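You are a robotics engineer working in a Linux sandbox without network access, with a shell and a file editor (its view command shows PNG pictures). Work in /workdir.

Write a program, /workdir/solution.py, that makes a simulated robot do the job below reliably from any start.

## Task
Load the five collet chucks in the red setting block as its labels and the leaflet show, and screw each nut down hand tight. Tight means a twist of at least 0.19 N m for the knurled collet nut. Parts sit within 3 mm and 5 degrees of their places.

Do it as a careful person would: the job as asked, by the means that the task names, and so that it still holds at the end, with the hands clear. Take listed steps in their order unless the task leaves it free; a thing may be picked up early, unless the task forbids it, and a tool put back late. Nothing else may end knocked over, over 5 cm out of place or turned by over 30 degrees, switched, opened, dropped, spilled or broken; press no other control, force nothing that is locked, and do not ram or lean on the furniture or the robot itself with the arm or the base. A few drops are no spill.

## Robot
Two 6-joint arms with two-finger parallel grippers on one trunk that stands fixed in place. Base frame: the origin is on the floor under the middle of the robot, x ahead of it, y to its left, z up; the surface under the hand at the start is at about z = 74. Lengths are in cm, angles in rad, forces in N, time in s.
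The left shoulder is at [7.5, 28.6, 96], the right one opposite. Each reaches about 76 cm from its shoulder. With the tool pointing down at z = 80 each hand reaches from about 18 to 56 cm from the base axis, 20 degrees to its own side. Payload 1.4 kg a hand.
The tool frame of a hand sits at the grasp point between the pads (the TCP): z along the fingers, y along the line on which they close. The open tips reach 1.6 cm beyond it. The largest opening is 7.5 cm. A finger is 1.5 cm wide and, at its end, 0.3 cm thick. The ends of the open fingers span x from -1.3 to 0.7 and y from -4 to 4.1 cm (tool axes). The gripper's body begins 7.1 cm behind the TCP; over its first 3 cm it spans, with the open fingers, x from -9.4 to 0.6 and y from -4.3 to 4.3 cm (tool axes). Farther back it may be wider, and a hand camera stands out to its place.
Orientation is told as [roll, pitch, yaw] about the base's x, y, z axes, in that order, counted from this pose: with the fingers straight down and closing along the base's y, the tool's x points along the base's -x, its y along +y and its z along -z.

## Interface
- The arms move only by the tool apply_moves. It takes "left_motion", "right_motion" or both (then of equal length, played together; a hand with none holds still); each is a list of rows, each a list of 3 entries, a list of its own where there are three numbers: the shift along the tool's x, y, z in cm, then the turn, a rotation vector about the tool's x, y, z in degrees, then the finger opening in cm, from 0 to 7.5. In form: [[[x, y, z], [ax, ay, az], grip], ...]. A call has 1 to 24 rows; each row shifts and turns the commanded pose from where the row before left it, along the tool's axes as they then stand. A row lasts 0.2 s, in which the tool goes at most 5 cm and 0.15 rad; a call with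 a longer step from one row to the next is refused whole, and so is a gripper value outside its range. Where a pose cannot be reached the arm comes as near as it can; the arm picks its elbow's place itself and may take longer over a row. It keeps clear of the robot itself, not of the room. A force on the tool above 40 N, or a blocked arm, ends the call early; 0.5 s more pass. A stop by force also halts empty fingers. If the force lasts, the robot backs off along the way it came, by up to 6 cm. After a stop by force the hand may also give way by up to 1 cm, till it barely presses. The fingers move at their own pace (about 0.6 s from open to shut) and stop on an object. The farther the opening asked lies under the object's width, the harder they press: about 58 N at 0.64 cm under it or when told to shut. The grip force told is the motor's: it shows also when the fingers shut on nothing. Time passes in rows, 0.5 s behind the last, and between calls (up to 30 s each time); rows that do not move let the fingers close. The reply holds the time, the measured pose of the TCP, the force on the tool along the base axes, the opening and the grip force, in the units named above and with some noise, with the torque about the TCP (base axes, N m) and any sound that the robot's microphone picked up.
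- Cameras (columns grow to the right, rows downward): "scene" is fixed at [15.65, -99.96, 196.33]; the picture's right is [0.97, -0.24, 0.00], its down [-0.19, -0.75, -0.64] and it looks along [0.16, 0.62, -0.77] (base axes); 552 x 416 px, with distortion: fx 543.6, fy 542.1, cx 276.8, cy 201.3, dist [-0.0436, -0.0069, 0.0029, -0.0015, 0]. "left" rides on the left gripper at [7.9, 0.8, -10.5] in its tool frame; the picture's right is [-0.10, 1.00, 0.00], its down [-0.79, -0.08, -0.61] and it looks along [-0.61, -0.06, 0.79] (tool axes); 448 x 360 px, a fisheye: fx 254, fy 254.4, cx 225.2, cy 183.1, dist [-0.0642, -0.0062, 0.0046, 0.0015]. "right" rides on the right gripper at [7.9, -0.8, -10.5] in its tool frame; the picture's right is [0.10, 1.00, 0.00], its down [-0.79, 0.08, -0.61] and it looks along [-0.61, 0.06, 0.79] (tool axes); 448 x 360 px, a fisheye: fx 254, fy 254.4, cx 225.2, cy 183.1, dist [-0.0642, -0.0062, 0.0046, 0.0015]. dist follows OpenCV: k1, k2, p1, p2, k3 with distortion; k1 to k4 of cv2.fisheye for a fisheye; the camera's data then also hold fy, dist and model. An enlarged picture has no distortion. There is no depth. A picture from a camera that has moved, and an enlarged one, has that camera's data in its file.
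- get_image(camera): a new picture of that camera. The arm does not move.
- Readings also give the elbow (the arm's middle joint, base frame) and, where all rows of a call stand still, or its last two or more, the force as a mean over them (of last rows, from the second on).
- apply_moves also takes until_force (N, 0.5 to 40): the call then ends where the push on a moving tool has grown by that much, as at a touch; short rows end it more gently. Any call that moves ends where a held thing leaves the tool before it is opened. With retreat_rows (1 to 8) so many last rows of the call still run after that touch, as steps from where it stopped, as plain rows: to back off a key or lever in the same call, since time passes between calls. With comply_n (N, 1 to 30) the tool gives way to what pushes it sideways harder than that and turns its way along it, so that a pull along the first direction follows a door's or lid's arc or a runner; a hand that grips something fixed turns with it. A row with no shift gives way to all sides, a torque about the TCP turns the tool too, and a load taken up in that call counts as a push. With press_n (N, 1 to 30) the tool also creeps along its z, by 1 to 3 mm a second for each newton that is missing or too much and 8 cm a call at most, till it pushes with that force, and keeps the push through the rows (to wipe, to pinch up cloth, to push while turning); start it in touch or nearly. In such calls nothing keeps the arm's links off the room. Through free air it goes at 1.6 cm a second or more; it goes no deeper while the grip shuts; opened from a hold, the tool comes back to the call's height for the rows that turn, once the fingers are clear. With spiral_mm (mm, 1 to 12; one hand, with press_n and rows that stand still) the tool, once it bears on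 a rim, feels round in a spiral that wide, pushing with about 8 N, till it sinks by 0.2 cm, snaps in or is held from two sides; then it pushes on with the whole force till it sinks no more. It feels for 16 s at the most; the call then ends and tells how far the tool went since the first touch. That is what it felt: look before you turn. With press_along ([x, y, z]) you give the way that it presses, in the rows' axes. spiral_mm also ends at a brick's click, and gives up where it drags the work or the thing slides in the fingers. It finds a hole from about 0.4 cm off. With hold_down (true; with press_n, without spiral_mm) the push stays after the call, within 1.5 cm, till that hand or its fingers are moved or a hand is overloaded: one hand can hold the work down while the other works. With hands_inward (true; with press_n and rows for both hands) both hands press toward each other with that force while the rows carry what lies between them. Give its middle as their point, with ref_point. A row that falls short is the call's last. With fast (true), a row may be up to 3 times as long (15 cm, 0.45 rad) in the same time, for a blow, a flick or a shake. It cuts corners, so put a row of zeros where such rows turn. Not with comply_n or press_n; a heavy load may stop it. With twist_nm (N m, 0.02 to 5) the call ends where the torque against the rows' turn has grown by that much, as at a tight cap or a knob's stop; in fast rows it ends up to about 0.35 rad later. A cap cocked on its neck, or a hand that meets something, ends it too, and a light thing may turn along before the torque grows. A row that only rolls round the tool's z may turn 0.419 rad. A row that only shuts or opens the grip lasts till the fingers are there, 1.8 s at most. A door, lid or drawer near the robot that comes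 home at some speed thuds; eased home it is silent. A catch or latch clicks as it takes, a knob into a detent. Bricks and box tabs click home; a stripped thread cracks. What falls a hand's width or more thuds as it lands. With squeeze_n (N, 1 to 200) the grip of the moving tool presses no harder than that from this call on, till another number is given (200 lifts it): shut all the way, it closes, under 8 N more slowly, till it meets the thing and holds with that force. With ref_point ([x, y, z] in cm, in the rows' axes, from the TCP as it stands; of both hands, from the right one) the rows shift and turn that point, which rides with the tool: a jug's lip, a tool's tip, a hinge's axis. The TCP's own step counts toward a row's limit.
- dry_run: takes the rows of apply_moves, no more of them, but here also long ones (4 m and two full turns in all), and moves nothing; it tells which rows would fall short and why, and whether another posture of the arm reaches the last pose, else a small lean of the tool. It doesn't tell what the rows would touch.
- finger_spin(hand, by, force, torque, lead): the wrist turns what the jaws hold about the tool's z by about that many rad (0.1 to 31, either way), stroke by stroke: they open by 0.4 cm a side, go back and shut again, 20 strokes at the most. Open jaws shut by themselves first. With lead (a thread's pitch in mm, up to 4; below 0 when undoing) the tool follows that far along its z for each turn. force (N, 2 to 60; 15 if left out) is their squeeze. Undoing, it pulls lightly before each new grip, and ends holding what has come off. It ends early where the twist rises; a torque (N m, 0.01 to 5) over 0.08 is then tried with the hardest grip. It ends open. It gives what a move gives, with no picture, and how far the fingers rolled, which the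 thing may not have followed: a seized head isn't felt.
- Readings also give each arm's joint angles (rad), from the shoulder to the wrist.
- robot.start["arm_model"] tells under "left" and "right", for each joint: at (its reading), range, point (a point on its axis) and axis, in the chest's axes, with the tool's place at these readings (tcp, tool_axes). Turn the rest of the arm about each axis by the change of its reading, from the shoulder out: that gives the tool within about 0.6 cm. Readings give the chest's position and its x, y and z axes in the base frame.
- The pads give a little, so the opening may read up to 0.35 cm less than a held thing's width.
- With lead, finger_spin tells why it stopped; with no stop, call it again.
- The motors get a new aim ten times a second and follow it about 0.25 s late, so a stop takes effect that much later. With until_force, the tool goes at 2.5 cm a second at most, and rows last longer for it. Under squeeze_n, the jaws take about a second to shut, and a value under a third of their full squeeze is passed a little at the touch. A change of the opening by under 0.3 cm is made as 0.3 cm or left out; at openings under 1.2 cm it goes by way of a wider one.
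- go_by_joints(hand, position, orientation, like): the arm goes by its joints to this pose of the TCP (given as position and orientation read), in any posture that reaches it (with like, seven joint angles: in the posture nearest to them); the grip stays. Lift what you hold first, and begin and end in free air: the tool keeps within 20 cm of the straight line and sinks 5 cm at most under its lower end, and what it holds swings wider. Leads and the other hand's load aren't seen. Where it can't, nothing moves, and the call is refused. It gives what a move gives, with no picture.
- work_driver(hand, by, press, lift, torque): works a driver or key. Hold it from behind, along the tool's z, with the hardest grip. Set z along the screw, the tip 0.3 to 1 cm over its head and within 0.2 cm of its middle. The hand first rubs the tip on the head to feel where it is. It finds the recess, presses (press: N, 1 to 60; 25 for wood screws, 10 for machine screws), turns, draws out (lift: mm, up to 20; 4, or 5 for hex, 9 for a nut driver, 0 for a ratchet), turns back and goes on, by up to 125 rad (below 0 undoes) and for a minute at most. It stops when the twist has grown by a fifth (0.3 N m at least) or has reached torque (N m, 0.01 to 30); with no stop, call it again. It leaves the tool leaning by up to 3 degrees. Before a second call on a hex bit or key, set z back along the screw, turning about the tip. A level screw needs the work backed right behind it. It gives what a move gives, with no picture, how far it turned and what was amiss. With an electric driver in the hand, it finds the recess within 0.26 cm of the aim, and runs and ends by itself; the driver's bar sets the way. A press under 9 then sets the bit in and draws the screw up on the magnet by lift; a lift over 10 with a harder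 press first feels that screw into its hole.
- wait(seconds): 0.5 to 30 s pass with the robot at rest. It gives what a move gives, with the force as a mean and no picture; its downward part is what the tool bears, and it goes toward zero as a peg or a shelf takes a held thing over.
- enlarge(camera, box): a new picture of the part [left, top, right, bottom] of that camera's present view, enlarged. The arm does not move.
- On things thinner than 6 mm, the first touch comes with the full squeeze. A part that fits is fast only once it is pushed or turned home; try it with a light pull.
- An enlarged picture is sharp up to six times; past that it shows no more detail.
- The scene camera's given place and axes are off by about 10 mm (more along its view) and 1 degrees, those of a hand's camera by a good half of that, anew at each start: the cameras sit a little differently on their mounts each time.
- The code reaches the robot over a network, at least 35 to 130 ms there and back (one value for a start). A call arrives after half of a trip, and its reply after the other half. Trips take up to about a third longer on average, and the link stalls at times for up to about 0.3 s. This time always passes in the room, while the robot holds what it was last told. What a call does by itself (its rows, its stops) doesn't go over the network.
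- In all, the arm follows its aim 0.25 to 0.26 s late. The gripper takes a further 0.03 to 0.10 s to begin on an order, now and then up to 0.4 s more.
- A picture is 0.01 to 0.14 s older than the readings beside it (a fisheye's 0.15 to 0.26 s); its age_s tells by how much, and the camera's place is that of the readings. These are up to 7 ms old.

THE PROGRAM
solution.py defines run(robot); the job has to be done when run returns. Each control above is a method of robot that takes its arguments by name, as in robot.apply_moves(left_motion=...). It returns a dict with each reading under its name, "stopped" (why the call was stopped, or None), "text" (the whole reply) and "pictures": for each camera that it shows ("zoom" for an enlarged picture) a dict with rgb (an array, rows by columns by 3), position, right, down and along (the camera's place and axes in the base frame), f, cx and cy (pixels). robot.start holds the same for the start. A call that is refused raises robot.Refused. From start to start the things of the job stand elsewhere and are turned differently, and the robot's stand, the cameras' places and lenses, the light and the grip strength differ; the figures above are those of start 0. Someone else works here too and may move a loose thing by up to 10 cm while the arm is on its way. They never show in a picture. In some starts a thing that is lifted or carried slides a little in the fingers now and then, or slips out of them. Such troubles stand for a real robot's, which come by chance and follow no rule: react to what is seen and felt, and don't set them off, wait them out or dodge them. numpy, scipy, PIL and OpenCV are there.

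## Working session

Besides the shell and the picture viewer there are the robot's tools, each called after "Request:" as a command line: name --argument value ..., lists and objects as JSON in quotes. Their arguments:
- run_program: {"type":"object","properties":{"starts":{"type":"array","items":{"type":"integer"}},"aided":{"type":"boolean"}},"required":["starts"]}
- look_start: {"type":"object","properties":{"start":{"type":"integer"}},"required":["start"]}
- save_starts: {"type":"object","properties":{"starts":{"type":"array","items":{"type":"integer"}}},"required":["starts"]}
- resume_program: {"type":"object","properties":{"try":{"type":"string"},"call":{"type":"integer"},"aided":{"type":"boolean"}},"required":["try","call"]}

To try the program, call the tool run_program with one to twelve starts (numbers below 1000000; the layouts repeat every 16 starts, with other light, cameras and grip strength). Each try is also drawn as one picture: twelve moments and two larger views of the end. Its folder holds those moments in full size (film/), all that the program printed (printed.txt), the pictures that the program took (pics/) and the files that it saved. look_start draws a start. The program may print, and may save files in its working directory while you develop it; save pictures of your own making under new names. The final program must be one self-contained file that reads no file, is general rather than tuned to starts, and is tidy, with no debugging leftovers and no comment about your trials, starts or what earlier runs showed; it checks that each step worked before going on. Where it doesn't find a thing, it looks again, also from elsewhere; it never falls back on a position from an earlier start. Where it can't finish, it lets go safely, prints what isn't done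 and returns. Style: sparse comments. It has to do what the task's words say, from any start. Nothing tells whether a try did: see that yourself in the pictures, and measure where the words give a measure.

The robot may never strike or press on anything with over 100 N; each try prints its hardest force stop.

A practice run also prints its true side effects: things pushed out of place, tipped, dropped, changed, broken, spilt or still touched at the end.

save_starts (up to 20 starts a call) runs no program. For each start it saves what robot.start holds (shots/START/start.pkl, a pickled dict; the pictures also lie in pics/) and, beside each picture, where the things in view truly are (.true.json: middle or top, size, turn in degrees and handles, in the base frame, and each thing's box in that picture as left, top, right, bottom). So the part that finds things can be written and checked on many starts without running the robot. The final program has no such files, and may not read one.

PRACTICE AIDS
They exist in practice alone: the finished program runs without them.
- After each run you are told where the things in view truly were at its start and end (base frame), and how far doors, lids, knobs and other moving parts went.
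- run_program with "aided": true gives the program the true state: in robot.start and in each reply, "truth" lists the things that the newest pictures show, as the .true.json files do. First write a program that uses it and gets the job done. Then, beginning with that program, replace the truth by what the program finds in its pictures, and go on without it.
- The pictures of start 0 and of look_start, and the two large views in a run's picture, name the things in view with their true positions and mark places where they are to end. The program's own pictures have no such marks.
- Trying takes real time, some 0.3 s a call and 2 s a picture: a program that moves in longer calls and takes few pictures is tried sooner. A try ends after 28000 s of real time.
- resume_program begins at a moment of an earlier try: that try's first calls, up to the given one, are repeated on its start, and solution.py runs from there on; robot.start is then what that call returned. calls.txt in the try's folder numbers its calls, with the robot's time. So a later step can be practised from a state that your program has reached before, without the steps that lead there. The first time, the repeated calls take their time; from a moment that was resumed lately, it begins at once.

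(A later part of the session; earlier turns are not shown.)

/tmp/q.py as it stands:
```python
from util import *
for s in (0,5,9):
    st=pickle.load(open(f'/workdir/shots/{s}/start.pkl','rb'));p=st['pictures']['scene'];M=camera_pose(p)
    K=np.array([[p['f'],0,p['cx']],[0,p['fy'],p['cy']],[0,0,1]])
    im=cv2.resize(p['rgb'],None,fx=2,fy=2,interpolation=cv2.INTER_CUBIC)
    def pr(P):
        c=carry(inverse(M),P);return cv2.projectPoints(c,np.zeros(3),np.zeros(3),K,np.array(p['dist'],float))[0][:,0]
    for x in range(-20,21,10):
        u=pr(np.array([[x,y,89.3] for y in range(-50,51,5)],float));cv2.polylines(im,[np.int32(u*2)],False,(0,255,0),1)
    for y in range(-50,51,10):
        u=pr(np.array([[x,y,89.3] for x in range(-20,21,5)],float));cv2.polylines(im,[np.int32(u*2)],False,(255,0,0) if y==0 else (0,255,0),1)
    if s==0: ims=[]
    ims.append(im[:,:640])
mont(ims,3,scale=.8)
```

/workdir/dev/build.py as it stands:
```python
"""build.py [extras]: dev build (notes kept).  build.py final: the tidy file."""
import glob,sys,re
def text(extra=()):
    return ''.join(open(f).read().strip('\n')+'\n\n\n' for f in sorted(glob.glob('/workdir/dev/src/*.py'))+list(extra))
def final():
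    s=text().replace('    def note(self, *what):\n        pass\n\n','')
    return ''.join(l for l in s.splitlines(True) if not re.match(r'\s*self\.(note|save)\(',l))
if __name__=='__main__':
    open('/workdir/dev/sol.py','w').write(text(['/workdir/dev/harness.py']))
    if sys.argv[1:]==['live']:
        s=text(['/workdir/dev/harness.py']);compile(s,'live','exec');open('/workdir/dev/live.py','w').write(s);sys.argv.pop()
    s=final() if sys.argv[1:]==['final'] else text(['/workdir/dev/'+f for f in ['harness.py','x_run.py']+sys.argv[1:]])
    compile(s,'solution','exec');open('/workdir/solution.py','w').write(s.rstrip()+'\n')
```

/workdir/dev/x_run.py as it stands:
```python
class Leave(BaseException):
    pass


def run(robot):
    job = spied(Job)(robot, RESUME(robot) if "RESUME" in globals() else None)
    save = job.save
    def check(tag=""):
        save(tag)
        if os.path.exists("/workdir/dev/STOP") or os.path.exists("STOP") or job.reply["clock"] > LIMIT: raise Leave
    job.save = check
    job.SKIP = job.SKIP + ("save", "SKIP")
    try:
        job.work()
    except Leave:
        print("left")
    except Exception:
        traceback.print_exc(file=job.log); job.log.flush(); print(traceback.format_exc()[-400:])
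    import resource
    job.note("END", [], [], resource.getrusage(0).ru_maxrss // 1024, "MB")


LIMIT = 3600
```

```bash
cd /workdir/dev; cat src/80_job.py
```

```text
# ---------------------------------------------------------------- the job

CLUTTER = Thing("clutter", Shape(boxes=[span((15, 90), 80, (BENCH, BENCH + 4))]), frame())
PITCH, NUT_TRAVEL, NUT_TURN, PRESS = 0.15, 0.62, 26.0, 5.5


class Station:
    """A pocket of the block, and the parts that are in it."""

    def __init__(self, block, pocket, size):
        self.block, self.size, self.parts, self.turned = block, size, {}, 0.0
        self.done, self.doubted = set(), set()
        self.base = block.pose @ frame(pos=np.r_[pocket, 0.75])

    def needs(self, kind):
        return kind, self.size * (kind in ("collet", "cutter"))

    def doubt(self, kind):
        """Has a finished step checked once more."""
        if kind in self.done - self.doubted:
            self.done.remove(kind)
            self.doubted.add(kind)

    def seat(self, kind):
        holder, height, mouth, drop = {"chuck": (None, 0, 6.9, 0.85), "collet": ("chuck", 10.25, 2.28, 1.2),
                                       "cutter": ("collet", 10.25, 3.66, 0.8),
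                                       "nut": ("chuck", 12.35, CUTTERS[self.size].length - 2.1, 0)}[kind]
        return Seat(shifted(self.base, height * Z), self.parts.get(holder, self.block), mouth, drop)


class Job(Handler):
    def __init__(self, robot):
        super().__init__(robot)
        self.stations, self.prepared = [], set()
        self.mishaps = (Trouble, robot.Refused, ValueError, cv2.error)

    def loose(self, kind):
        return [t for t in self.resting() if t.kind == kind and all(t is not s.parts.get(kind) for s in self.stations)]

    def missing(self):
        wanted = Counter(station.needs(kind) for station in self.stations for kind in KINDS)
        return list((wanted - Counter((thing.kind, thing.size) for thing in self.things)).elements())

    def survey(self, poses):
        """Pictures of the whole bench from both hands, taken from high above it."""
        views = []
        for pair in zip(poses, poses[::-1]):
            for arm in self.arms:
                arm.assume_free()
            self.drive({arm: [own_side(arm, q)] for arm, q in zip(self.arms, pair)})
            views += [Body.look(self, arm) for arm in self.arms]
        return views

    def get_bearings(self):
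        """Looks over the bench, and again from other places if the block is not made out."""
        right = self.arms[1]
        self.drive({right: [own_side(right, PARK)]})
        for poses in (SURVEY, SURVEY[::-1] + [0, -0.08, 0, 0.08, 0.1, 0], SURVEY + [0, -0.08, 0, 0.08, -0.1, 0]):
            views = self.survey(poses)
            with contextlib.suppress(*self.mishaps):
                self.make_out(views)
                self.find_all(views)
            if self.stations:
                return
        raise Trouble("the setting block cannot be made out")

    def make_out(self, views):
        """Learns the arms' errors and finds the fixtures and the block's labels."""
        tracks, tips, cloud = calibrate(views, self.arms)
        for arm in self.arms:
            balance(views, arm)
        self.things = find_fixtures(Evidence(views), cloud)
        level(views, self.arms, tracks, tips, [thing for thing in self.things if thing.kind in FIXTURES])
        evidence, block = Evidence(views), self.things[0]
        self.bench = bench_outline(evidence)
        self.stations = [Station(block, pocket, size) for pocket, size in zip(POCKETS, read_labels(evidence, block))]

    def find_all(self, views):
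        """Finds the missing parts in pictures of the whole bench, and looks closer where these leave doubt."""
        evidence = Evidence(views, self.resting(), self.bench)
        sure, doubtful = find_parts(evidence, self.missing())
        self.things += sure
        self.note("found", [], [], sure, "doubtful", doubtful, "missing", self.missing())
        spots = [thing.middle for thing in doubtful[:2]] + leftovers(evidence, self.searched) if self.missing() else []
        seen = []
        for spot in spots:
            if self.missing() and len(seen) < 8 and all(norm(spot - other) > 7 for other in seen):
                seen.append(spot)
                self.inspect(spot)
        self.searched += seen

    def inspect(self, spot):
        """Looks for missing parts round a spot, from three sides."""
        views, arms = [], sorted(self.arms, key=lambda arm: -arm.side * spot[1])
        for arm in [arms[0], arms[0], arms[int(abs(spot[1]) < 20)], arms[0]]:
            arm.grip = 7.5
            if len(views) < 3 and self.watch(arm, ring(spot, 3, [1.5]), [view.eye for view in views], [CLUTTER], steep=1.1, far=25):
                views.append(self.look(arm))
        sure, doubtful = find_parts(Evidence(views, self.resting(), self.bench, spot[:2], 18), self.missing())
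        self.things += sure
        self.note("inspect", views, sure + doubtful, spot, sure, [t.rating for t in sure], doubtful, [t.rating for t in doubtful])

    def sweep(self):
        """Looks over the whole bench again."""
        views = []
        for arm in self.arms:
            arm.grip = 7.5
            self.park(self.other(arm))
            for q in own_side(arm, SURVEY):
                if clearance(*arm_balls(arm, q, hand_balls(7.5)), self.in_the_way(arm), 3.0) > 2.0 and self.travel(arm, q):
                    views.append(self.look(arm))
        for old in [thing for thing in self.things[1:] if thing.kind in FIXTURES]:
            others = [thing for thing in self.things if thing.kind in PAINT and thing is not old]
            if fit(old, best_views(old, views, self.things, 8), leeway((0.3, 0.3, 0), 0, 0.01), 0.6, blockers=self.things) < 0.6 * old.rating:
                old.pose = (find_fixture(old.kind, Evidence(views), others) or old).pose
        self.find_all(views)

    def search(self, kind):
        """Looks where parts were last seen, and then everywhere."""
        while self.hints and self.missing():
            self.inspect(self.hints.pop())
        self.hints = []
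        if any(other == kind for other, _ in self.missing()):
            self.sweep()
        if not self.loose(kind):
            raise NotFound(f"a {kind} is not to be found")

    def deliver(self, arm, seat, station=None):
        part = arm.load
        self.put(arm, seat, station.parts["cutter"] if station and part.kind == "nut" else None)
        if station:
            station.parts[part.kind] = part
        elif self.recheck(part, self.look_at(arm, part.corners, 2.0), 0.4, 1.0) < 0.5:
            self.lose(part)

    def transfer(self, move, station=None):
        self.note("MOVE", [], [], move.part, move.arm, move.cost, "to", station and station.size, move.seat.place[:3, 3], move.grip[2, 3], np.degrees(np.arccos(-move.grip[2, 2])))
        self.pick(move)
        try:
            self.deliver(move.arm, move.seat, station)
        except Jam:
            if station:
                station.doubt(KINDS[KINDS.index(move.part.kind) - 1])
            raise

    def fetch(self, part, stations):
        """Brings a part from an awkward place to a better one, if there is a way."""
        planner, seats = self.planner(), [s.seat(part.kind) for s in stations if s.needs(part.kind)[1] == part.size]
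        move = planner.relay(part, seats) or planner.relay(part, seats, True)
        if move:
            self.transfer(move)
        return bool(move)

    def fetch_early(self, stage):
        """Brings forward the parts that will be out of reach once the block has been filled up to their turn."""
        if self.missing() and stage != KINDS[0]:
            self.sweep()
        things = [thing for thing in self.things if thing.kind in PAINT]
        for kind in KINDS:
            planner = Planner(self.arms, things, self.bench)
            for part in self.loose(kind) if KINDS.index(kind) > KINDS.index(stage) and kind != "cutter" else ():
                if planner.least_take(part) > AWKWARD:
                    self.fetch(part, self.stations)
            things = things + [new_part(*s.needs(kind), s.seat(kind).pose()) for s in self.stations]

    def place_next(self, kind, stations):
        """Puts the handiest part of this kind in, or moves it to a better place first."""
        planner, parts = self.planner(), self.loose(kind)
        if not parts or self.hints:
            return self.search(kind)
        moves = {(part, station): planner.move(part, station.seat(kind))
                 for part in parts for station in stations if station.needs(kind)[1] == part.size}
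        table = [[min(moves[part, station].cost, 12) if (part, station) in moves else NEVER for station in stations] for part in parts]
        pairs = sorted(((parts[i], stations[j]) for i, j in zip(*linear_sum_assignment(table))), key=lambda pair: moves[pair].cost)
        options = [(moves[pairs[0]], pairs[0][1])]
        for tight, (part, station) in itertools.product((False, True), pairs):
            if min(move.cost for move, _ in options) > (3 * AWKWARD if tight or len(options) > 1 else AWKWARD + 2 * self.whim):
                relay = planner.relay(part, [s.seat(kind) for s in stations if (part, s) in moves][:3], tight)
                options += [(relay, None)] * bool(relay)
                options += [(planner.move(part, station.seat(kind), True), station)] if tight and kind in ("chuck", "cutter") else []
        move, station = min(options, key=lambda option: option[0].cost)
        if move.cost < NEVER:
            return self.transfer(move, station)
        part = pairs[0][0]
        neighbours = [t for other in KINDS for t in self.loose(other) if t is not part and norm(t.middle - part.middle) < 14]
        if not any(self.fetch(t, self.stations) for t in sorted(neighbours, key=lambda t: part.distance(t.middle)) if t.kind != "cutter"):
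            self.lose(part)
            raise Trouble(f"no hand can take the {kind}")

    def gone(self, station, part):
        del station.parts[part.kind]
        self.lose(part)
        return Trouble(f"the {part.kind} is not in its seat")

    def engage(self, station):
        """Presses on a chuck and turns it until its slots drop over the keys; if it catches on one, it is rocked."""
        chuck, seat, angle = station.parts["chuck"], station.seat("chuck"), -2.9
        for attempt in range(8):
            height = self.locate(chuck, seat)
            if height is None:
                raise self.gone(station, chuck)
            chuck.pose = seat.pose(seat.drop * (height > HOME))
            if height <= HOME and (attempt or "chuck" not in station.doubted):
                return
            arm, foot, stroke = self.surround(chuck, angle, chuck)
            width, arm.lever = arm.grip, carry(inverse(arm.tool), [foot])[0]
            self.set_grip(arm, 0, squeeze_n=40)
            self.slide(arm, arm.tool, weight=-PRESS)
            top = arm.tool[2, 3]
            turned, caught = self.twist(arm, foot, stroke, 0.3)
            for rock in np.clip(turned, -0.35, 0.35) * np.array([-1, 1, -1]) if caught and abs(turned) > 0.1 else ():
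                if arm.tool[2, 3] > top - 0.65:
                    self.slide(arm, arm.tool, weight=-PRESS)
                    self.twist(arm, foot, rock, 0.1)
            angle = -angle if caught else angle
            self.let_go(arm, width)
        raise Trouble("the chuck does not drop over the keys")

    def tighten(self, station):
        """Screws a nut down, slowly towards the end, until the torque stops two strokes in a row."""
        nut, seat = station.parts["nut"], station.seat("nut")
        height = self.locate(nut, seat)
        if height is None:
            station.turned = 0.0
            raise self.gone(station, nut)
        nut.pose = seat.pose(max(min(height, 0) - 0.1, -NUT_TRAVEL))
        arm, foot, longest = self.surround(nut, -2.05, seat.holder)
        start, width, stops = arm.tool, arm.grip, 0
        limit = max(station.turned, NUT_TURN) + 12
        while stops < 2 and station.turned < limit:
            loose = 0 if stops else NUT_TURN - 2.5 - station.turned
            stroke, speed = max(longest, -max(loose, 0.88)), 0.7 if loose > 0.88 else 0.3
            self.set_grip(arm, 0, squeeze_n=32 if loose > 0.88 else 200)
            before, station.turned = station.turned, station.turned - stroke
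            turned, stopped = self.twist(arm, foot, stroke, speed, -0.1 * stroke)
            stops, station.turned = (stops + 1 if turned > -0.7 else 1) * stopped, before - turned
            self.set_grip(arm, width)
            if stops < 2:
                sunk = max(PITCH * turned / (2 * np.pi), seat.place[2, 3] - NUT_TRAVEL - nut.foot[2])
                start, nut.pose = shifted(start, sunk * Z), shifted(nut.pose, sunk * Z)
                way = [swung(start, about(Z, t * turned), foot) for t in np.linspace(1, 0, 12)[1:]]
                self.drive({arm: arm.inverse(np.array(way))[0]}, fresh=True)
        self.let_go(arm, width)
        height, full = self.locate(nut, seat), station.turned > NUT_TURN - 4
        self.note("tightened", [], [], stops, station.turned / 2 / np.pi, height)
        if stops < 2 or height is None or height > (-0.25 if full else -0.42) or not (full or self.whim):
            raise Trouble("the nut is not down tight")

    def finish(self, kind, station):
        """Brings a part that has been put in home, and checks it."""
        part, seat = station.parts[kind], station.seat(kind)
        if kind == "chuck":
            self.engage(station)
        elif kind == "nut":
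            self.tighten(station)
        else:
            height = self.locate(part, seat)
            if height is None:
                raise self.gone(station, part)
            if height > HOME:
                del station.parts[kind]
                raise Trouble(f"the {kind} is not home")
            part.pose = seat.pose()
        station.done.add(kind)

    def set_aside(self, arm):
        """Puts the held part where its grip allows: a chuck in any free pocket, else back in its holder or on the bench."""
        part = arm.load
        options = [(0, seat, None) for seat in self.planner().rests(part, 30)]
        options += [(-5 if part.origin.holder else 3, part.origin, None)] if part.origin else []
        if part.kind == "chuck" and not self.whim:
            options += [(-9, station.seat("chuck"), station) for station in self.stations if "chuck" not in station.parts]
        if not options:
            raise Trouble(f"there is no room for the {part.kind}")
        _, seat, station = min(options, key=lambda o: o[0] + self.way_in(arm, o[1])[0] + 3 * self.whim * RNG.random())
        self.note("ASIDE", [], [], part, station and station.size, seat.place[:3, 3], self.way_in(arm, seat)[0])
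        self.deliver(arm, seat, station)

    def recover(self):
        """Frees both hands after a step has failed."""
        self.wait()
        for arm in self.arms:
            arm.assume_free()
            if arm.load and abs(arm.load.distance(arm.tool[:3, 3] + arm.width / 2 * arm.tool[:3, 1])) < 2 and arm.width > 0.35:
                balls = part_balls(arm.load, arm.load.pose)
                if clearance(balls[:, :3], balls[:, 3], self.resting(), 1.0) < 0.5:
                    with contextlib.suppress(Trouble):
                        self.slide(arm, shifted(arm.tool, lift_for(arm.load, self.resting()) * Z), 0.3)
                self.set_aside(arm)
            elif arm.grip == 0:
                if arm.load:
                    self.lose(arm.load)
                arm.load, arm.weight = None, 0.0
                arm.assume_free()
                self.let_go(arm, max(arm.width, 1.0) + SPARE)

    def step(self, kind, stations):
        """Does the next thing that a step of the leaflet needs; tells whether a pocket is through with it."""
        if any(arm.load or arm.grip == 0 for arm in self.arms):
            self.recover()
        begun = [station for station in stations if kind in station.parts]
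        if begun:
            self.finish(kind, begun[0])
        elif kind not in self.prepared:
            self.fetch_early(kind)
            self.prepared.add(kind)
        else:
            self.place_next(kind, stations)
        return bool(begun)

    def load(self):
        """Does each step of the leaflet at all five pockets before the next one."""
        failures = 0
        for _ in range(200):
            kind = next((kind for kind in KINDS for station in self.stations if kind not in station.done), None)
            if not kind:
                return
            try:
                if self.step(kind, [station for station in self.stations if kind not in station.done]):
                    failures = self.whim = 0
            except self.mishaps as trouble:
                self.note("TROUBLE", [], [], trouble)
                for part in self.loose(trouble.kind) if isinstance(trouble, MixUp) else ():
                    self.lose(part)
                failures += 3 if isinstance(trouble, NotFound) else 1
                self.whim = 0.5 * (failures - 1)
                if failures > 2:
                    self.prepared.add(kind)
                if failures > 8:
                    raise Trouble(trouble) from None
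            self.save()
        raise Trouble("the parts cannot all be put in")

    def wind_up(self):
        """Puts down what is still held, and takes the hands away from the work."""
        for step in (self.recover, self.recover, *(functools.partial(self.park, arm) for arm in self.arms)):
            try:
                step()
            except self.mishaps as trouble:
                print("While clearing the hands:", trouble)

    def work(self):
        try:
            if not self.stations:
                self.get_bearings()
            self.load()
        except self.mishaps as trouble:
            print("Stopped:", trouble)
        self.wind_up()
        undone = [f"{kind} for {station.size} mm" for kind in KINDS for station in self.stations if kind not in station.done]
        print("Not done: " + (", ".join(undone) or "the whole job") if undone or not self.stations else "All five chucks are loaded and tight.")


def run(robot):
    Job(robot).work()
```

```bash
cd /workdir/dev; python3 build.py; cat par.sh; time ./par.sh mock.py 2>&1 | tail -30
```

```text
#!/bin/bash
# par.sh script.py : runs on layouts 16..31 in two processes
timeout 550 python3 $1 16 17 18 19 20 21 22 23 > /tmp/p1.txt 2>&1 &
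timeout 550 python3 $1 24 25 26 27 28 29 30 31 > /tmp/p2.txt 2>&1; wait; cat /tmp/p1.txt /tmp/p2.txt
17 sim 1944 calls 1076 pics 224 cpu 24 moves 24 trouble 0 set()
All five chucks are loaded and tight.
18 sim 1953 calls 1098 pics 218 cpu 22 moves 22 trouble 0 set()
All five chucks are loaded and tight.
19 sim 1928 calls 1067 pics 221 cpu 23 moves 23 trouble 0 set()
All five chucks are loaded and tight.
20 sim 1978 calls 1120 pics 224 cpu 22 moves 23 trouble 0 set()
All five chucks are loaded and tight.
21 sim 1963 calls 1108 pics 222 cpu 22 moves 23 trouble 0 set()
All five chucks are loaded and tight.
22 sim 1970 calls 1104 pics 222 cpu 22 moves 23 trouble 0 set()
All five chucks are loaded and tight.
23 sim 1967 calls 1103 pics 223 cpu 21 moves 23 trouble 0 set()
Stopped: a nut is not to be found
Not done: nut for 9 mm
24 sim 1783 calls 1031 pics 207 cpu 20 moves 22 trouble 3 {' a nut is not to be found'}
All five chucks are loaded and tight.
25 sim 1980 calls 1115 pics 225 cpu 25 moves 24 trouble 0 set()
All five chucks are loaded and tight.
26 sim 1942 calls 1043 pics 224 cpu 31 moves 24 trouble 0 set()
All five chucks are loaded and tight.
27 sim 1905 calls 1036 pics 233 cpu 25 moves 25 trouble 0 set()
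All five chucks are loaded and tight.
28 sim 2013 calls 1140 pics 217 cpu 20 moves 22 trouble 0 set()
All five chucks are loaded and tight.
29 sim 1812 calls 983 pics 217 cpu 21 moves 21 trouble 0 set()
All five chucks are loaded and tight.
30 sim 1855 calls 1040 pics 210 cpu 20 moves 20 trouble 0 set()
All five chucks are loaded and tight.
31 sim 1942 calls 1082 pics 214 cpu 20 moves 21 trouble 0 set()
real	3m5.579s
user	5m47.889s
sys	0m13.200s
```

```bash
cd /workdir/dev; cat q.py; cat harness.py; cat x_run.py; cat x_test.py; cat build.py
```

```text
from util import *
import re,time
def slotted(top=9.08,vert=True,floor=True):
    L=[((s*1.7,t*.8,top),(s*2.1,t*.8,top)) for s,t in SIGNS]
    if floor: L+=[((s*1.63,-.7,top),(s*1.63,.7,top)) for s in(-1,1)]
    if vert: L+=[((s*2.15,t*.8,a),(s*2.15,t*.8,b)) for s,t in SIGNS for a,b in((7.15,7.85),(8.65,9.05))]
    return Shape(CHUCK.outline,lines=L,flanks=[])
SH=slotted()
A=np.radians(np.arange(-90,90,3))
def scores(chuck,views,blockers,blur=.04):
    out=np.zeros((len(views),len(A),2))
    for i,a in enumerate(A):
        t=Thing('slots',SH,chuck.pose@frame(about(Z,a)))
        for k,v in enumerate(views):
            p=Probes(t,v,t.point(0,0,9),blockers,1500)
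            if len(p.uv):
                o,w,_=p.peaks(.1);out[k,i]=(np.minimum((w*np.exp(-.5*(o/p.scale/.06)**2)).max(1)/.35,1).sum(),len(p.uv))
    return out
if __name__=='__main__':
  for run,ns in (('023_start83',range(8,29)),('023_start72',range(50,69))):
    for n in ns:
        f=glob.glob(f'/workdir/runs/{run}/n{n:03d}_*.pkl')[0]
        if 'locate' not in f: continue
        views,th,al=unflat(pickle.load(open(f,'rb')),{});t=time.time()
        c=th[0];blk=th[1];c.pose=frame(turn_between(Z,c.axis)@blk.pose[:3,:3],c.foot)
        s=scores(c,views,[x for x in al if norm(x.middle-c.middle)>2])
        tot=(s[...,0]-.4*s[...,1]).sum(0);b=tot.argmax();far=abs(wrap(A-A[b],np.pi))>.3
        print(run,n,round(np.degrees(A[b])),tot[b].round(1),tot[far].max().round(1),s[:,b].ravel(),[round(np.degrees(A[(x[:,0]-.4*x[:,1]).argmax()])) for x in s],round(time.time()-t,1))
import pickle, time, os, traceback
np.set_printoptions(precision=2, suppress=True, linewidth=220)


class Spy:
    def __init__(self, robot, log):
        self._r, self._log, self.start, self.Refused, self.n = robot, log, robot.start, robot.Refused, 0

    def __getattr__(self, name):
        def call(**kw):
            r = getattr(self._r, name)(**kw)
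            self.n += 1
            if name != 'enlarge':
                with open('moves.pkl', 'ab') as f: pickle.dump((self.n, name, kw, {k: v for k, v in r.items() if k not in ('pictures', 'truth')}), f)
            if r.get("stopped"):
                print("  call", self.n, name, {k: v for k, v in kw.items() if "motion" not in k and k not in ("press_along", "ref_point")}, "->", r.get("stopped"), file=self._log, flush=True)
            if "sound" in r["text"]:
                print("  SOUND", self.n, r["text"][r["text"].index("sound"):][:120].replace("\n", " "), file=self._log, flush=True)
            return r
        return call


def fmt(x):
    if isinstance(x, (float, np.floating)): return "%.2f" % x
    if isinstance(x, Thing): return "%s%s@%s" % (x.kind, x.size or "", x.middle.round(1))
    if isinstance(x, Arm): return x.name
    if isinstance(x, (list, tuple)): return "(" + " ".join(map(fmt, x)) + ")"
    return str(x)


SHAPES = dict(block=BLOCK, rack=RACK, stand=STAND, strip=STRIP, leaflet=LEAFLET, chuck=CHUCK, nut=NUT, **{"collet%d" % z: COLLETS[z] for z in SIZES}, **{"cutter%d" % z: CUTTERS[z] for z in SIZES})
SHAPES.update(fl=FINGERS[1], fr=FINGERS[-1], hand=HAND, **{"link%d" % i: s for i, s in enumerate(LINKS)})


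def flat(o, memo):
    """Plain containers only, so that any later version of the code can load it."""
    if id(o) in memo: return memo[id(o)]
    if o is TRUNK or o is CLUTTER: return None
    if isinstance(o, Shape):
        return {"__shape": [k for k, v in SHAPES.items() if v is o][0]}
    if type(o).__name__ in ("Arm", "View", "Thing", "Seat", "Move", "Station"):
        memo[id(o)] = d = {"__cls": type(o).__name__}
        d["v"] = {k: flat(v, memo) for k, v in vars(o).items()}
        return d
    if isinstance(o, dict): return {"__dict": [(flat(k, memo), flat(v, memo)) for k, v in o.items()]}
    if isinstance(o, (list, tuple, set)): return type(o)(flat(v, memo) for v in o) if not isinstance(o, set) else {"__set": [flat(v, memo) for v in o]}
    return o


def unflat(o, memo):
    if isinstance(o, dict):
        if id(o) in memo: return memo[id(o)]
        if "__shape" in o: return SHAPES[o["__shape"]]
        if "__set" in o: return {unflat(v, memo) for v in o["__set"]}
        if "__dict" in o: return {unflat(k, memo): unflat(v, memo) for k, v in o["__dict"]}
        memo[id(o)] = x = object.__new__(globals()[o["__cls"]])
        vars(x).update({k: unflat(v, memo) for k, v in o["v"].items()})
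        return x
    if isinstance(o, (list, tuple)): return type(o)(unflat(v, memo) for v in o)
    return o


def overlay(v, things, blockers=(), sc=1):
    im = (255 * (v.rgb / 255.) ** 0.7).astype(np.uint8)
    if sc != 1: im = cv2.resize(im, None, fx=sc, fy=sc, interpolation=cv2.INTER_CUBIC)
    for t, col in zip(things, itertools.cycle([(255, 0, 255), (0, 255, 0), (0, 200, 255)])):
        if not len(t.shape.rims) + len(t.shape.lines): continue
        for u in Probes(t, v, t.middle, list(blockers), 130).uv:
            cv2.circle(im, tuple(np.int32((u * sc + (sc - 1) / 2) * 16)), 12, col, -1, cv2.LINE_AA, 4)
    return im


def spied(cls):
    class Dev(cls):
        SKIP = ("robot", "log", "reply", "t0", "evidence", "shot", "c0", "mishaps")

        def __init__(self, robot, resume=None):
            self.log, self.t0, self.shot, self.c0 = open("log.txt", "a"), time.time(), 0, time.process_time()
            if resume is None:
                super().__init__(Spy(robot, self.log))
            else:
                self.robot, self.reply, self.mishaps = Spy(robot, self.log), robot.start, (Trouble, robot.Refused, ValueError, cv2.error)
                n, state = pickle.load(open(resume, "rb"))
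                vars(self).update(unflat(state, {}))
                self.robot.n = n
                self.take(robot.wait(seconds=0.5)); self.robot.n += 1

        def note(self, tag, views=(), things=(), *what):
            name = ""
            if len(views):
                self.shot += 1
                name = "n%03d_%s" % (self.shot, tag)
                ims = [overlay(v, things, getattr(self, "things", [])) for v in views]
                cv2.imwrite(name + ".jpg", np.hstack(ims)[..., ::-1], [cv2.IMWRITE_JPEG_QUALITY, 88])
                pickle.dump(flat((list(views), list(things), list(self.things)), {}), open(name + ".pkl", "wb"))
            print("[%d t%.0f r%.0f c%.0f]" % (self.robot.n, self.reply["clock"], time.time() - self.t0, time.process_time() - self.c0), name or tag, *map(fmt, what), file=self.log, flush=True)

        def save(self, tag=""):
            pickle.dump((self.robot.n, flat({k: v for k, v in vars(self).items() if k not in self.SKIP}, {})), open("state%04d.pkl" % self.robot.n, "wb"))
            self.note("SAVED " + tag)

        def feel(self, arm):
            return np.array(self.reply.get(arm.name + "_mean force", self.reply[arm.name + "_ft_force"])), np.array(self.reply[arm.name + "_torque"])
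    return Dev
class Leave(BaseException):
    pass


def run(robot):
    job = spied(Job)(robot, RESUME(robot) if "RESUME" in globals() else None)
    save = job.save
    def check(tag=""):
        save(tag)
        if os.path.exists("/workdir/dev/STOP") or os.path.exists("STOP") or job.reply["clock"] > LIMIT: raise Leave
    job.save = check
    job.SKIP = job.SKIP + ("save", "SKIP")
    try:
        job.work()
    except Leave:
        print("left")
    except Exception:
        traceback.print_exc(file=job.log); job.log.flush(); print(traceback.format_exc()[-400:])
    import resource
    job.note("END", [], [], resource.getrusage(0).ru_maxrss // 1024, "MB")


LIMIT = 3600
def lay_cutters(job, sizes):
    """Practice only: lays cutters on the bench and forgets them."""
    for size in sizes:
        part = next(t for t in job.things if t.kind == "cutter" and t.size == size)
        planner = job.planner()
        move = min((planner.move(part, Seat(shifted(rest.place, 0.7 * Z))) for rest in planner.rests(part, 20)), key=lambda m: m.cost)
        job.note("LAY", [], [], part, move.cost, move.seat.place[:3, 3])
        if move.cost < NEVER:
            job.pick(move)
            job.put(move.arm, move.seat)
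            job.lose(part)
    job.hints = job.hints[:1]


_step = Job.step
def step(self, kind, stations):
    if kind == "cutter" and os.getcwd().endswith(("start77", "start81")) and not os.path.exists("laid"):
        open("laid", "w").close()
        lay_cutters(self, (6, 10, 12) if os.getcwd().endswith("77") else (8, 9))
    return _step(self, kind, stations)
Job.step = step
"""build.py [extras]: dev build (notes kept).  build.py final: the tidy file."""
import glob,sys,re
def text(extra=()):
    return ''.join(open(f).read().strip('\n')+'\n\n\n' for f in sorted(glob.glob('/workdir/dev/src/*.py'))+list(extra))
def final():
    s=text().replace('    def note(self, *what):\n        pass\n\n','')
    return ''.join(l for l in s.splitlines(True) if not re.match(r'\s*self\.(note|save)\(',l))
if __name__=='__main__':
    open('/workdir/dev/sol.py','w').write(text(['/workdir/dev/harness.py']))
    if sys.argv[1:]==['live']:
        s=text(['/workdir/dev/harness.py']);compile(s,'live','exec');open('/workdir/dev/live.py','w').write(s);sys.argv.pop()
    s=final() if sys.argv[1:]==['final'] else text(['/workdir/dev/'+f for f in ['harness.py','x_run.py']+sys.argv[1:]])
    compile(s,'solution','exec');open('/workdir/solution.py','w').write(s.rstrip()+'\n')
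```

```bash
cd /workdir/dev; grep -h -E "surround|twist|locate" ../runs/023_start83/log.txt | head -50 | cut -c1-230
```

```text
[73 t120 r310 c37] n008_locate 0.80 0.68 [-0.09 -0.1   0.79] [ 0.02 -0.01  1.  ] (0.51 0.68 0.68)
[76 t129 r319 c38] n009_surround left 3.05 -132.00 0.76 [0.   0.03 0.08]
[85 t153 r355 c38] twist 2.65 -132.00 -131.71 -0.05 [-4.  -0.1  6. ] [-0.08 -0.04 -0.01] None
[90 t158 r365 c38] n010_locate 0.80 0.73 [ 0.17 -0.06  0.67] [0.   0.02 1.  ] (0.56 0.73 0.70)
[92 t164 r371 c39] n011_surround left 3.05 -132.00 0.66 [-0.02  0.01 -0.03]
[101 t189 r406 c39] twist 2.62 -132.00 -131.59 -0.03 [-7.9  1.5  5.7] [0.02 0.1  0.05] None
[106 t194 r418 c39] n012_locate 0.76 0.80 [ 0.02 -0.22  0.71] [0.01 0.01 1.  ] (0.56 0.80 0.79)
[108 t199 r427 c39] n013_surround left 3.05 -132.00 0.77 [-0.07  0.12  0.05]
[119 t226 r470 c40] twist 2.59 -132.00 -131.51 -0.05 [-10.    1.6   7.1] [-0.15 -0.31  0.12] None
[124 t231 r479 c40] n014_locate 0.80 0.76 [ 0.1  -0.    0.65] [0.   0.01 1.  ] (0.52 0.76 0.75)
[126 t237 r485 c40] n015_surround left 3.05 -132.00 0.63 [-0.   -0.02 -0.04]
[138 t264 r525 c40] twist 2.65 -132.00 -131.57 -0.04 [-7.8  1.2  7. ] [ 0.03 -0.04  0.14] None
[143 t269 r536 c41] n016_locate 0.80 0.78 [ 0.05 -0.23  0.68] [0.   0.01 1.  ] (0.50 0.78 0.78)
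[145 t275 r543 c41] n017_surround left 3.05 -132.00 0.74 [-0.05  0.11  0.07]
[155 t301 r578 c41] twist 2.62 -132.00 -131.58 -0.03 [-7.5  1.2  6.6] [-0.02 -0.17  0.18] None
[160 t306 r586 c42] n018_locate 0.80 0.76 [-0.07 -0.11  0.65] [0.02 0.02 1.  ] (0.55 0.76 0.75)
[162 t312 r593 c42] n019_surround left 3.05 -132.00 0.64 [ 0.   -0.01 -0.01]
[174 t340 r631 c42] twist 2.59 -132.00 -131.34 0.04 [-2.7  1.3  6.1] [ 0.03 -0.04  0.06] None
[179 t344 r640 c42] n020_locate 0.78 0.78 [-0.05  0.01  0.67] [0.   0.01 1.  ] (0.52 0.78 0.78)
[181 t350 r648 c42] n021_surround left 3.05 -132.00 0.66 [-0.02  0.03 -0.  ]
[192 t377 r684 c42] twist 2.65 -132.00 -131.17 -0.01 [-3.   0.5  7.5] [-0.13 -0.17  0.09] None
[197 t382 r692 c43] n022_locate 0.80 0.74 [ 0.14 -0.03  0.65] [0.01 0.02 1.  ] (0.50 0.74 0.73)
[199 t388 r697 c43] n023_surround left 3.05 -132.00 0.65 [-0.01 -0.01 -0.09]
[210 t414 r721 c43] twist 2.62 -132.00 -131.41 0.01 [-3.8  1.1  6.2] [-0.15 -0.15  0.09] None
[215 t419 r729 c43] n024_locate 0.80 0.73 [ 0.08 -0.25  0.67] [0.01 0.04 1.  ] (0.55 0.72 0.73)
[217 t425 r734 c44] n025_surround left 3.05 -132.00 0.61 [-0.01  0.01 -0.01]
[227 t450 r761 c44] twist 2.62 -132.00 -131.58 -0.00 [-4.5  2.   6.7] [-0.02 -0.24  0.1 ] None
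[232 t454 r768 c44] n026_locate 0.79 0.74 [ 0.14 -0.48  0.6 ] [-0.03  0.08  1.  ] (0.47 0.71 0.74)
[234 t460 r774 c44] n027_surround left 3.05 -132.00 0.43 [ 0.14 -0.18  0.08]
  call 244 apply_moves {'twist_nm': 0.35} -> stopped in row 5 (left hand): the torque grew by the amount asked; the commanded pose is now the measured one
[244 t474 r787 c44] twist 2.65 -132.00 -6.05 -0.83 [-0.5 -0.4  1.2] [0.03 0.05 0.05] stopped in row 5 (left hand): the torque grew by the amount asked; the commanded pose is now the measured one
[249 t478 r793 c45] n028_locate 0.75 0.82 [-0.02  0.04 -0.13] [-0. -0.  1.] (0.82 0.47 0.47)
[279 t520 r843 c47] n036_locate 0.87 0.77 [-0.23 -0.07  0.68] [0.01 0.01 1.  ] (0.66 0.76 0.77)
[283 t531 r853 c47] n037_surround left 3.21 -132.00 0.70 [ 0.06 -0.09  0.03]
  call 293 apply_moves {'twist_nm': 0.35} -> stopped in row 20 (left hand): the torque grew by the amount asked; the commanded pose is now the measured one
[293 t548 r868 c47] twist 2.65 -132.00 -39.31 -0.90 [-2.3  1.8  0.3] [ 0.05 -0.04 -0.06] stopped in row 20 (left hand): the torque grew by the amount asked; the commanded pose is now the measured one
[298 t552 r874 c48] n038_locate 0.76 0.86 [-0.02  0.03 -0.11] [-0. -0.  1.] (0.86 0.49 0.48)
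[335 t616 r987 c53] n047_locate 0.70 0.70 [-0.1  -0.16  0.86] [ 0.03 -0.01  1.  ] (0.50 0.69 0.70)
[338 t625 r996 c54] n048_surround right 2.49 -156.00 0.77 [-0.12 -0.08 -0.1 ]
[348 t650 r1038 c54] twist 2.65 -156.00 -155.13 -0.03 [-4.3 -1.3  5.1] [-0.03 -0.15  0.1 ] None
[353 t654 r1049 c54] n049_locate 0.66 0.85 [-0.26 -0.21  0.68] [0.03 0.06 1.  ] (0.45 0.82 0.85)
[356 t661 r1059 c54] n050_surround right 2.49 -156.00 0.62 [-0.05 -0.15 -0.22]
  call 366 apply_moves {'twist_nm': 0.35} -> stopped in row 7 (right hand): the torque grew by the amount asked; the commanded pose is now the measured one
[366 t675 r1078 c54] twist 2.65 -156.00 -8.68 -0.74 [-3.  -0.5 -0.5] [-0.06  0.04 -0.06] stopped in row 7 (right hand): the torque grew by the amount asked; the commanded pose is now the measured one
[371 t678 r1087 c54] n051_locate 0.68 0.76 [-0.03  0.   -0.04] [ 0.   -0.01  1.  ] (0.76 0.40 0.71)
[400 t722 r1171 c61] n060_locate 0.69 0.63 [-0.04 -0.04  0.64] [-0.   -0.01  1.  ] (0.46 0.63 0.63)
[402 t727 r1177 c61] n061_surround right 2.69 -144.00 0.82 [0.09 0.07 0.13]
[411 t750 r1210 c61] twist 2.62 -144.00 -143.30 -0.03 [-5.1 -3.2  5.5] [ 0.   -0.2   0.12] None
[416 t755 r1219 c61] n062_locate 0.63 0.78 [0.03 0.04 0.68] [-0.    0.02  1.  ] (0.53 0.78 0.78)
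[418 t761 r1226 c61] n063_surround right 2.69 -144.00 0.78 [ 0.04 -0.   -0.03]
```

```bash
cd /workdir/dev; cat src/45_plan.py src/44_route.py
```

```text
# ---------------------------------------------------------------- choosing grips

STEP = np.radians(12)
SPINS = frame(about(Z, np.arange(30) * STEP))
PADS = ((-0.35, 0.2, 0.0), (-0.1, 0.85, 0.25), (0.0, 1.15, 0.9), (0.05, 1.6, 0.0))
LEAST = {False: 0.1, True: -0.25}
SPARE, BACK, HIGH_HOVER, AWKWARD = 1.2, 5.0, 2.2, 3.5
CHUCK_WEIGHT, CHUCK_CENTRE = 4.6, 7.7


@dataclass(eq=False)
class Seat:
    """Where a part goes, what holds it there, and the heights above that where it enters and where it is let go."""
    place: np.ndarray
    holder: Thing = None
    mouth: float = 0.0
    drop: float = 0.0

    def pose(self, height=0.0):
        return shifted(self.place, height * Z)


@dataclass(eq=False)
class Move:
    cost: float
    arm: Arm
    part: Thing
    seat: Seat
    grip: np.ndarray
    width: float
    height: float


def grip_places(kind, shape):
    """Heights at which a part may be gripped, each with its width there and a cost."""
    if kind == "chuck":
        return [(10.7, 2.72, 0), (11.6, 2.76, 0.6), (8.1, 4.55, 0.8), (5.6, 2.85, 1.5)]
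    heights = {"collet": (2.6, 1.8, 3.1), "nut": (1.25, 1.55, 1.8)}.get(kind) or (min(5.6, shape.length - 1.9), shape.length - 1.2)
    return [(height, 2 * shape.radius, cost) for height, cost in zip(heights, (0, 0.4, 1.2))]


def grips_at(shape, places, lean, pad, spin=0.0, slant=0.0):
    """Tool poses in a part's frame, widths, costs and heights. Pad runs from 0 (a deep grip) to 3 (by the very tips)."""
    height, width, cost = np.transpose(places)
    x, z, more = (np.interp(pad, range(len(PADS)), column) for column in np.transpose(PADS))
    rot = about(Z, spin) @ about(X, slant) @ about(Y, -lean) @ DOWN
    poses = frame(rot, np.outer(height, Z)) @ frame(pos=-np.outer(x, X) - np.outer(z, Z))
    width = width * np.cos(slant) + 2.2 * abs(np.sin(slant))
    balls = hand_balls(width + 0.5)
    free = shape.distance(carry(poses, balls[..., :3])) - balls[..., 3] + 0.05 * np.clip(1.45 - balls[..., 2], 0, 7)
    return poses, width, np.where(free.min(1) > 0.1, cost + more + 12 * np.square(slant), 2 * NEVER), height


def pads_for(part):
    """Only the very tips reach a cutter that lies on the bench."""
    return (3,) if part.kind == "cutter" and not part.upright else (0, 1, 2)


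@functools.cache
def grip_table(kind, shape, pads):
    """The plain ways to grip a part."""
    rows = itertools.product(grip_places(kind, shape), np.radians(np.arange(-170, 171, 10)), pads)
    table = grips_at(shape, *map(np.array, zip(*rows)))
    return tuple(column[table[2] < 1.6] for column in table)


def swing_costs(kind, pose, heights):
    """A lying chuck may swing in fingers that do not hold it near its centre."""
    return 1.4 * (kind == "chuck" and pose[2, 2] < 0.5) * (abs(heights - CHUCK_CENTRE) > 1)


def backed(tool, by):
    return shifted(tool, by * unit(0.6 * Z - tool[..., :3, 2]))


def tool_costs(arm, tools, widths, lift, things, least, slack=0.0):
    """How awkward it is to close the hand in these poses and lift, or the reverse. Within slack, misses are graded."""
    out = np.full(len(tools), 2 * NEVER)
    at = np.nonzero((tools[:, 2, 2] < 0.2) & (abs(tools[:, 2, 1]) < 0.45))[0]
    tool, free = tools[at], np.ones(len(at))
    stages = [(tool, SPARE), (backed(tool, BACK), SPARE), (shifted(tool, lift * Z), 0), (backed(tool, 2), SPARE), (shifted(tool, lift / 2 * Z), 0)]
    joints, rooms = arm.inverse(np.array([pose for pose, _ in stages]))
    room = rooms.min(0)
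    for q, (_, spare) in zip(joints, stages):
        alive = np.nonzero((room > 0.02 - slack / 10) & (free > least - slack))[0]
        for some in np.array_split(alive, len(alive) // 500 + 1):
            points, radii = arm_balls(arm, q[some], hand_balls(widths[at[some]] + spare))
            over_bench = (points[..., 2] - radii).min(1) - BENCH - 0.12
            free[some] = np.minimum(free[some], clearance(points, radii, things, 1.0, BENCH - 0.6))
            free[some] = np.minimum(free[some], np.where(over_bench < 0, least + over_bench, 1))
    miss = np.maximum(10 * (0.02 - room), 0) + np.maximum(least - free, 0)
    cost = 0.5 * np.arccos(np.clip(-tool[:, 2, 2], -1, 1)) ** 2 + 8 * tool[:, 2, 1] ** 2 + 3 * (1 - free) ** 2 + 40 * np.maximum(0.25 - room, 0) ** 2
    out[at] = np.where(miss > 0, NEVER + miss, cost)
    return out


def grip_costs(arm, pose, table, lift, things, tight=False):
    """The costs of each grip of a table at each spin, for a part in this pose."""
    tools = (pose @ SPINS @ table[0][:, None]).reshape(-1, 4, 4)
    return tool_costs(arm, tools, np.repeat(table[1], len(SPINS)), lift, things, LEAST[tight]).reshape(-1, len(SPINS))


def tight_grips(arm, part, lift, things):
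    """The best grips on a part in a tight spot that a random search finds; small parts may be gripped aslant."""
    places, most = np.array(grip_places(part.kind, part.shape)), 0.33 * (part.kind in ("collet", "nut"))
    low, high = np.array([-2.97, min(pads_for(part)), -4, -most]), np.array([2.97, max(pads_for(part)), 4, most])
    which, values = RNG.integers(len(places), size=8000), RNG.uniform(low, high, (8000, 4))
    for spread, keep in ((0.04, 60), (0.02, 40), (0.01, 24), (0.005, 16), (0, 12)):
        chunks = [grips_at(part.shape, places[which[i:i + 1000]], *values[i:i + 1000].T) for i in range(0, len(which), 1000)]
        table = [np.concatenate(column) for column in zip(*chunks)]
        costs, fits = table[2] + swing_costs(part.kind, part.pose, table[3]), table[2] < NEVER
        costs[fits] += tool_costs(arm, part.pose @ table[0][fits], table[1][fits], lift, things, LEAST[True], 1.5)
        costs = np.where(costs > NEVER, costs - 0.9 * table[2] * fits, costs)
        best = np.argsort(costs)[:keep]
        steps = RNG.normal(0, spread, (20, keep, 4)) * [1, 4, 1, 3] * (high - low)
        steps[0] = 0
        which, values = np.tile(which[best], 20), np.clip(values[best] + steps, low, high).reshape(-1, 4)
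    return tuple(column[best] for column in table)


def lift_for(part, things):
    """How far a part has to rise to come free of what it stands in or on."""
    if not part.upright:
        return 2.0
    heights = np.arange(0, 10, 0.25)
    line = part.foot + np.outer(heights, Z)
    held = np.any([thing.distance(line) < min(part.shape.radius, 1.0) + 0.06 for thing in things], axis=0)
    return max(2.0, heights[held].max(initial=0) + 1.1)


class Planner:
    """Weighs ways to move parts among things that stand still. Whim varies the choice after a failure."""

    def __init__(self, arms, things, bench, whim=0.0):
        self.arms, self.things, self.bench, self.whim, self.known = arms, things + [TRUNK], bench, whim, {}

    def others(self, part):
        return [thing for thing in self.things if thing is not part]

    def table(self, arm, part, tight):
        if tight and (arm, part) not in self.known:
            self.known[arm, part] = tight_grips(arm, part, lift_for(part, self.others(part)), self.others(part))
        return self.known[arm, part] if tight else grip_table(part.kind, part.shape, pads_for(part))

    def costs(self, arm, part, pose, lift, tight=False):
        key = arm, part if tight else part.shape, pose.tobytes(), lift
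            costs = grip_costs(arm, pose, self.table(arm, part, tight), lift, self.others(part), tight)
            self.known[key] = costs + self.whim * (RNG.random((len(costs), 1)) + RNG.random(len(SPINS)) + RNG.random())

    def takes(self, arm, part, tight=False, pose=None):
        pose, lift = (part.pose, lift_for(part, self.others(part))) if pose is None else (pose, 2.0)
        _, _, costs, heights = self.table(arm, part, tight)
        return self.costs(arm, part, pose, lift, tight) + (costs + swing_costs(part.kind, pose, heights))[:, None]

    def least_take(self, part, tight=False):
        return min(self.takes(arm, part, tight).min() for arm in self.arms)

    def move(self, part, seat, tight=False, pose=None):
        """The least awkward way to bring a part straight to a seat."""
        moves, lift = [], seat.mouth - seat.drop + HIGH_HOVER if seat.holder else 2.0
        for arm in self.arms:
            grips, widths, _, heights = self.table(arm, part, tight)
            take = self.takes(arm, part, tight, pose)
            total = take.min(1)
            if total.min() < NEVER:
                total = total + self.costs(arm, part, seat.pose(seat.drop), lift, tight).min(1)
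            best = total.argmin()
            moves.append(Move(total[best], arm, part, seat, SPINS[take[best].argmin()] @ grips[best], widths[best], heights[best]))
        return min(moves, key=lambda move: move.cost)

    def rests(self, part, count):
        """Free places on the bench where a part could be put down."""
        others, seats = self.others(part), []
        for _ in range(400):
            spot = np.r_[RNG.uniform(24, 54), RNG.normal(0.7 * part.middle[1], 16), BENCH]
            flat = part.kind in ("chuck", "cutter") or (part.axis[2] < 0.5 and len(seats) % 2)
            yaw = RNG.normal(np.pi, 1.0)
            pose = lying(part.shape, spot + part.shape.radius * Z, yaw) if flat else frame(pos=spot)
            balls = part_balls(part, pose)
            if beyond(self.bench, spot) < (-7 if flat else -4) and clearance(balls[:, :3], balls[:, 3], others, 3.0, 0) > 2.0:
                seats.append(Seat(pose))
                if len(seats) == count:
                    break
        return seats

    def relay(self, part, seats, tight=False):
        """The best move to a place on the bench from which a part can go on to one of these seats."""
        best = None
        for tried, rest in enumerate(self.rests(part, 36) if self.least_take(part, tight) < NEVER else ()):
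            move = self.move(part, rest, tight)
            if move.cost < NEVER:
                move.cost += min(20, *(self.move(part, seat, pose=rest.place).cost for seat in seats))
                best = move if best is None or move.cost < best.cost else best
            if best and best.cost < self.least_take(part, tight) + 1.2 + 0.2 * tried:
                break
        return best

    def turn(self, part, angle):
        """The best grip for turning a seated part by up to this angle; gives the move and the angle of one stroke."""
        grips, widths, grip_cost, heights = grip_table(part.kind, part.shape, pads_for(part))
        options, sign = [], int(np.sign(angle))
        for arm in self.arms:
            worst = costs = self.costs(arm, part, part.pose, 0.3) + grip_cost[:, None]
            for steps in range(1, int(np.ceil(abs(angle) / STEP)) + 1):
                worst = np.maximum(worst, np.roll(costs, -sign * steps, 1))
                grip, spin = np.unravel_index(worst.argmin(), worst.shape)
                stroke = min(steps * STEP, abs(angle))
                move = Move(worst[grip, spin] + 2 * abs(angle) / stroke, arm, part, None, SPINS[spin] @ grips[grip], widths[grip], heights[grip])
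                options.append((move, sign * stroke))
        return min(options, key=lambda option: option[0].cost)


# ---------------------------------------------------------------- free ways and good views

RNG = np.random.default_rng(0)
NEVER = 99.0


def row_lengths(a, b):
    cosine = (np.einsum("...ij,...ij", a[..., :3, :3], b[..., :3, :3]) - 1) / 2
    return np.maximum(norm(a[..., :3, 3] - b[..., :3, 3]) / 4.6, np.arccos(np.clip(cosine, -1, 1)) / 0.138)


def route(arm, goal, balls, things, margin=2.5):
    """Joint angles on a free way to the goal, and a safe speed at each; None if there is no such way."""
    ends = np.array([arm.true_joints(), goal])
    tools = arm.forward(ends)
    steps = [(3, 0), (6, 0), (10, 0), (16, 0), (0, 4), (4, 4), (8, 6), (14, 8), (6, 12)]
    rise = np.array([0, -1, 0.2, 0.6, 0, 0])
    mixed = ends[0] + np.clip(RNG.random((70, 1)) + RNG.normal(0, 0.25, (70, 6)), 0, 1) * (ends[1] - ends[0])
    mixed[30:, 1:4] += RNG.random((40, 1)) ** 0.5 * ([-0.6, 1.7, 1.0] - mixed[30:, 1:4])
    straight = shifted(blend(*tools, 5)[:-1], np.multiply.outer([0, 5, 11], Z)[:, None])
    nearby = shifted(tools, RNG.normal([0, 0, 4], 4, (10, 2, 3)))
    nodes = np.vstack([arm.inverse(shifted(tools, up * Z - back * tools[:, :3, 2]))[0] for up, back in steps]
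                      + [arm.inverse(poses.reshape(-1, 4, 4))[0] for poses in (straight, nearby)]
                      + [ends + by * rise for by in (0.15, 0.3, 0.5, 0.8)]
                      + [mixed + 0.7 * RNG.random((70, 1)) * rise + RNG.normal(0, 0.2, (70, 6))])
    nodes = np.vstack([ends, nodes[arm.room(nodes) > 0.02]])
    at_ends, least_room = clearance(*arm_balls(arm, ends, balls), things, margin), min(arm.room(ends).min(), 0) - 0.01

    def spare(q):
        away = 4 * row_lengths(arm.forward(q)[:, None], tools)
        free = clearance(*arm_balls(arm, q, balls), things, 4.0)
        return free - np.minimum((at_ends - 0.2 + 0.2 * away).min(1), margin), free

    nodes = nodes[spare(nodes)[0] >= 0]
    thirds = arm.forward(nodes[:, None] + np.linspace(0, 1, 4)[:, None, None, None] * (nodes - nodes[:, None]))
    length = row_lengths(thirds[:-1], thirds[1:]).sum(0)
    cost, known = length + 1.5, {}
    for _ in range(250):
        far, before = dijkstra(cost, indices=0, return_predecessors=True)
        if far[1] > 900:
            return None
        path = [1]
        while path[0]:
            path.insert(0, before[path[0]])
        for i, j in zip(path, path[1:]):
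            if (i, j) not in known:
                q = np.linspace(nodes[i], nodes[j], int(4 * length[i, j]) + 3)[1:]
                over, free = spare(q)
                if over.min() < 0 or arm.room(q).min() < least_room:
                    cost[i, j] = cost[j, i] = 1000
                    break
                known[i, j] = q, free
        else:
            q, free = (np.concatenate(column) for column in zip(*(known[edge] for edge in zip(path, path[1:]))))
            return q, np.clip(0.15 + ndimage.minimum_filter1d(free, 5) / 5, 0.3, 0.95)
    return None


def vantage(arm, spots, things, blockers, unlike=(), steep=0.6, far=20.0):
    """Sets of joint angles from which an arm's camera sees these spots well, and from another side than some given eyes."""
    target, count = np.mean(spots, axis=0), 2500
    ways = unit(RNG.normal(size=(count, 3)))
    ways[:, 2] = abs(ways[:, 2])
    seen = unit(np.c_[RNG.uniform(-0.3, 0.3, count), RNG.uniform(-0.55, -0.25, count), np.ones(count)])
    own, world = across(seen), across(-ways) @ turn(ways * RNG.uniform(-np.pi, np.pi, (count, 1)))
    rot = np.swapaxes(np.concatenate([world, -ways[:, None]], 1), 1, 2) @ np.concatenate([own, seen[:, None]], 1)
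    q = arm.inverse(frame(rot, target + ways * RNG.uniform(far * 0.85, far + 22, (count, 1))) @ inverse(arm.mount))[0]
    q = np.vstack([arm.true_joints(), q[arm.room(q) > 0.1]])
    tools = arm.forward(q)
    eyes = tools @ arm.mount
    sight = eyes[:, :3, 3] - target
    cost = ((norm(sight) - far) / 14) ** 2 + 2 * (np.arcsin(unit(sight)[:, 2]) - steep) ** 2 + 0.2 * norm(q - q[0])
    for eye in unlike:
        cost += 2.5 * (unit(sight) @ unit(eye - target)) ** 4
    x, y, z = carry(inverse(eyes[0]), [target])[0]
    cost[0] += -0.5 if abs(x) < 0.55 * z and -0.65 * z < y < -0.15 * z else NEVER
    order = np.argsort(cost)
    order = order[clearance(*arm_balls(arm, q[order], hand_balls(arm.width)), things, 2.1) > 2.0]
    rated = []
    for i in order[:40]:
        if len(rated) < 3 or cost[i] < sorted(rated)[2][0]:
            rated.append((cost[i] + 6 * hidden(np.asarray(spots), eyes[i, :3, 3], blockers + finger_things(tools[i], arm.width)).mean(), i))
    return [q[i] for total, i in sorted(rated)[:4] if total < NEVER / 2]
```

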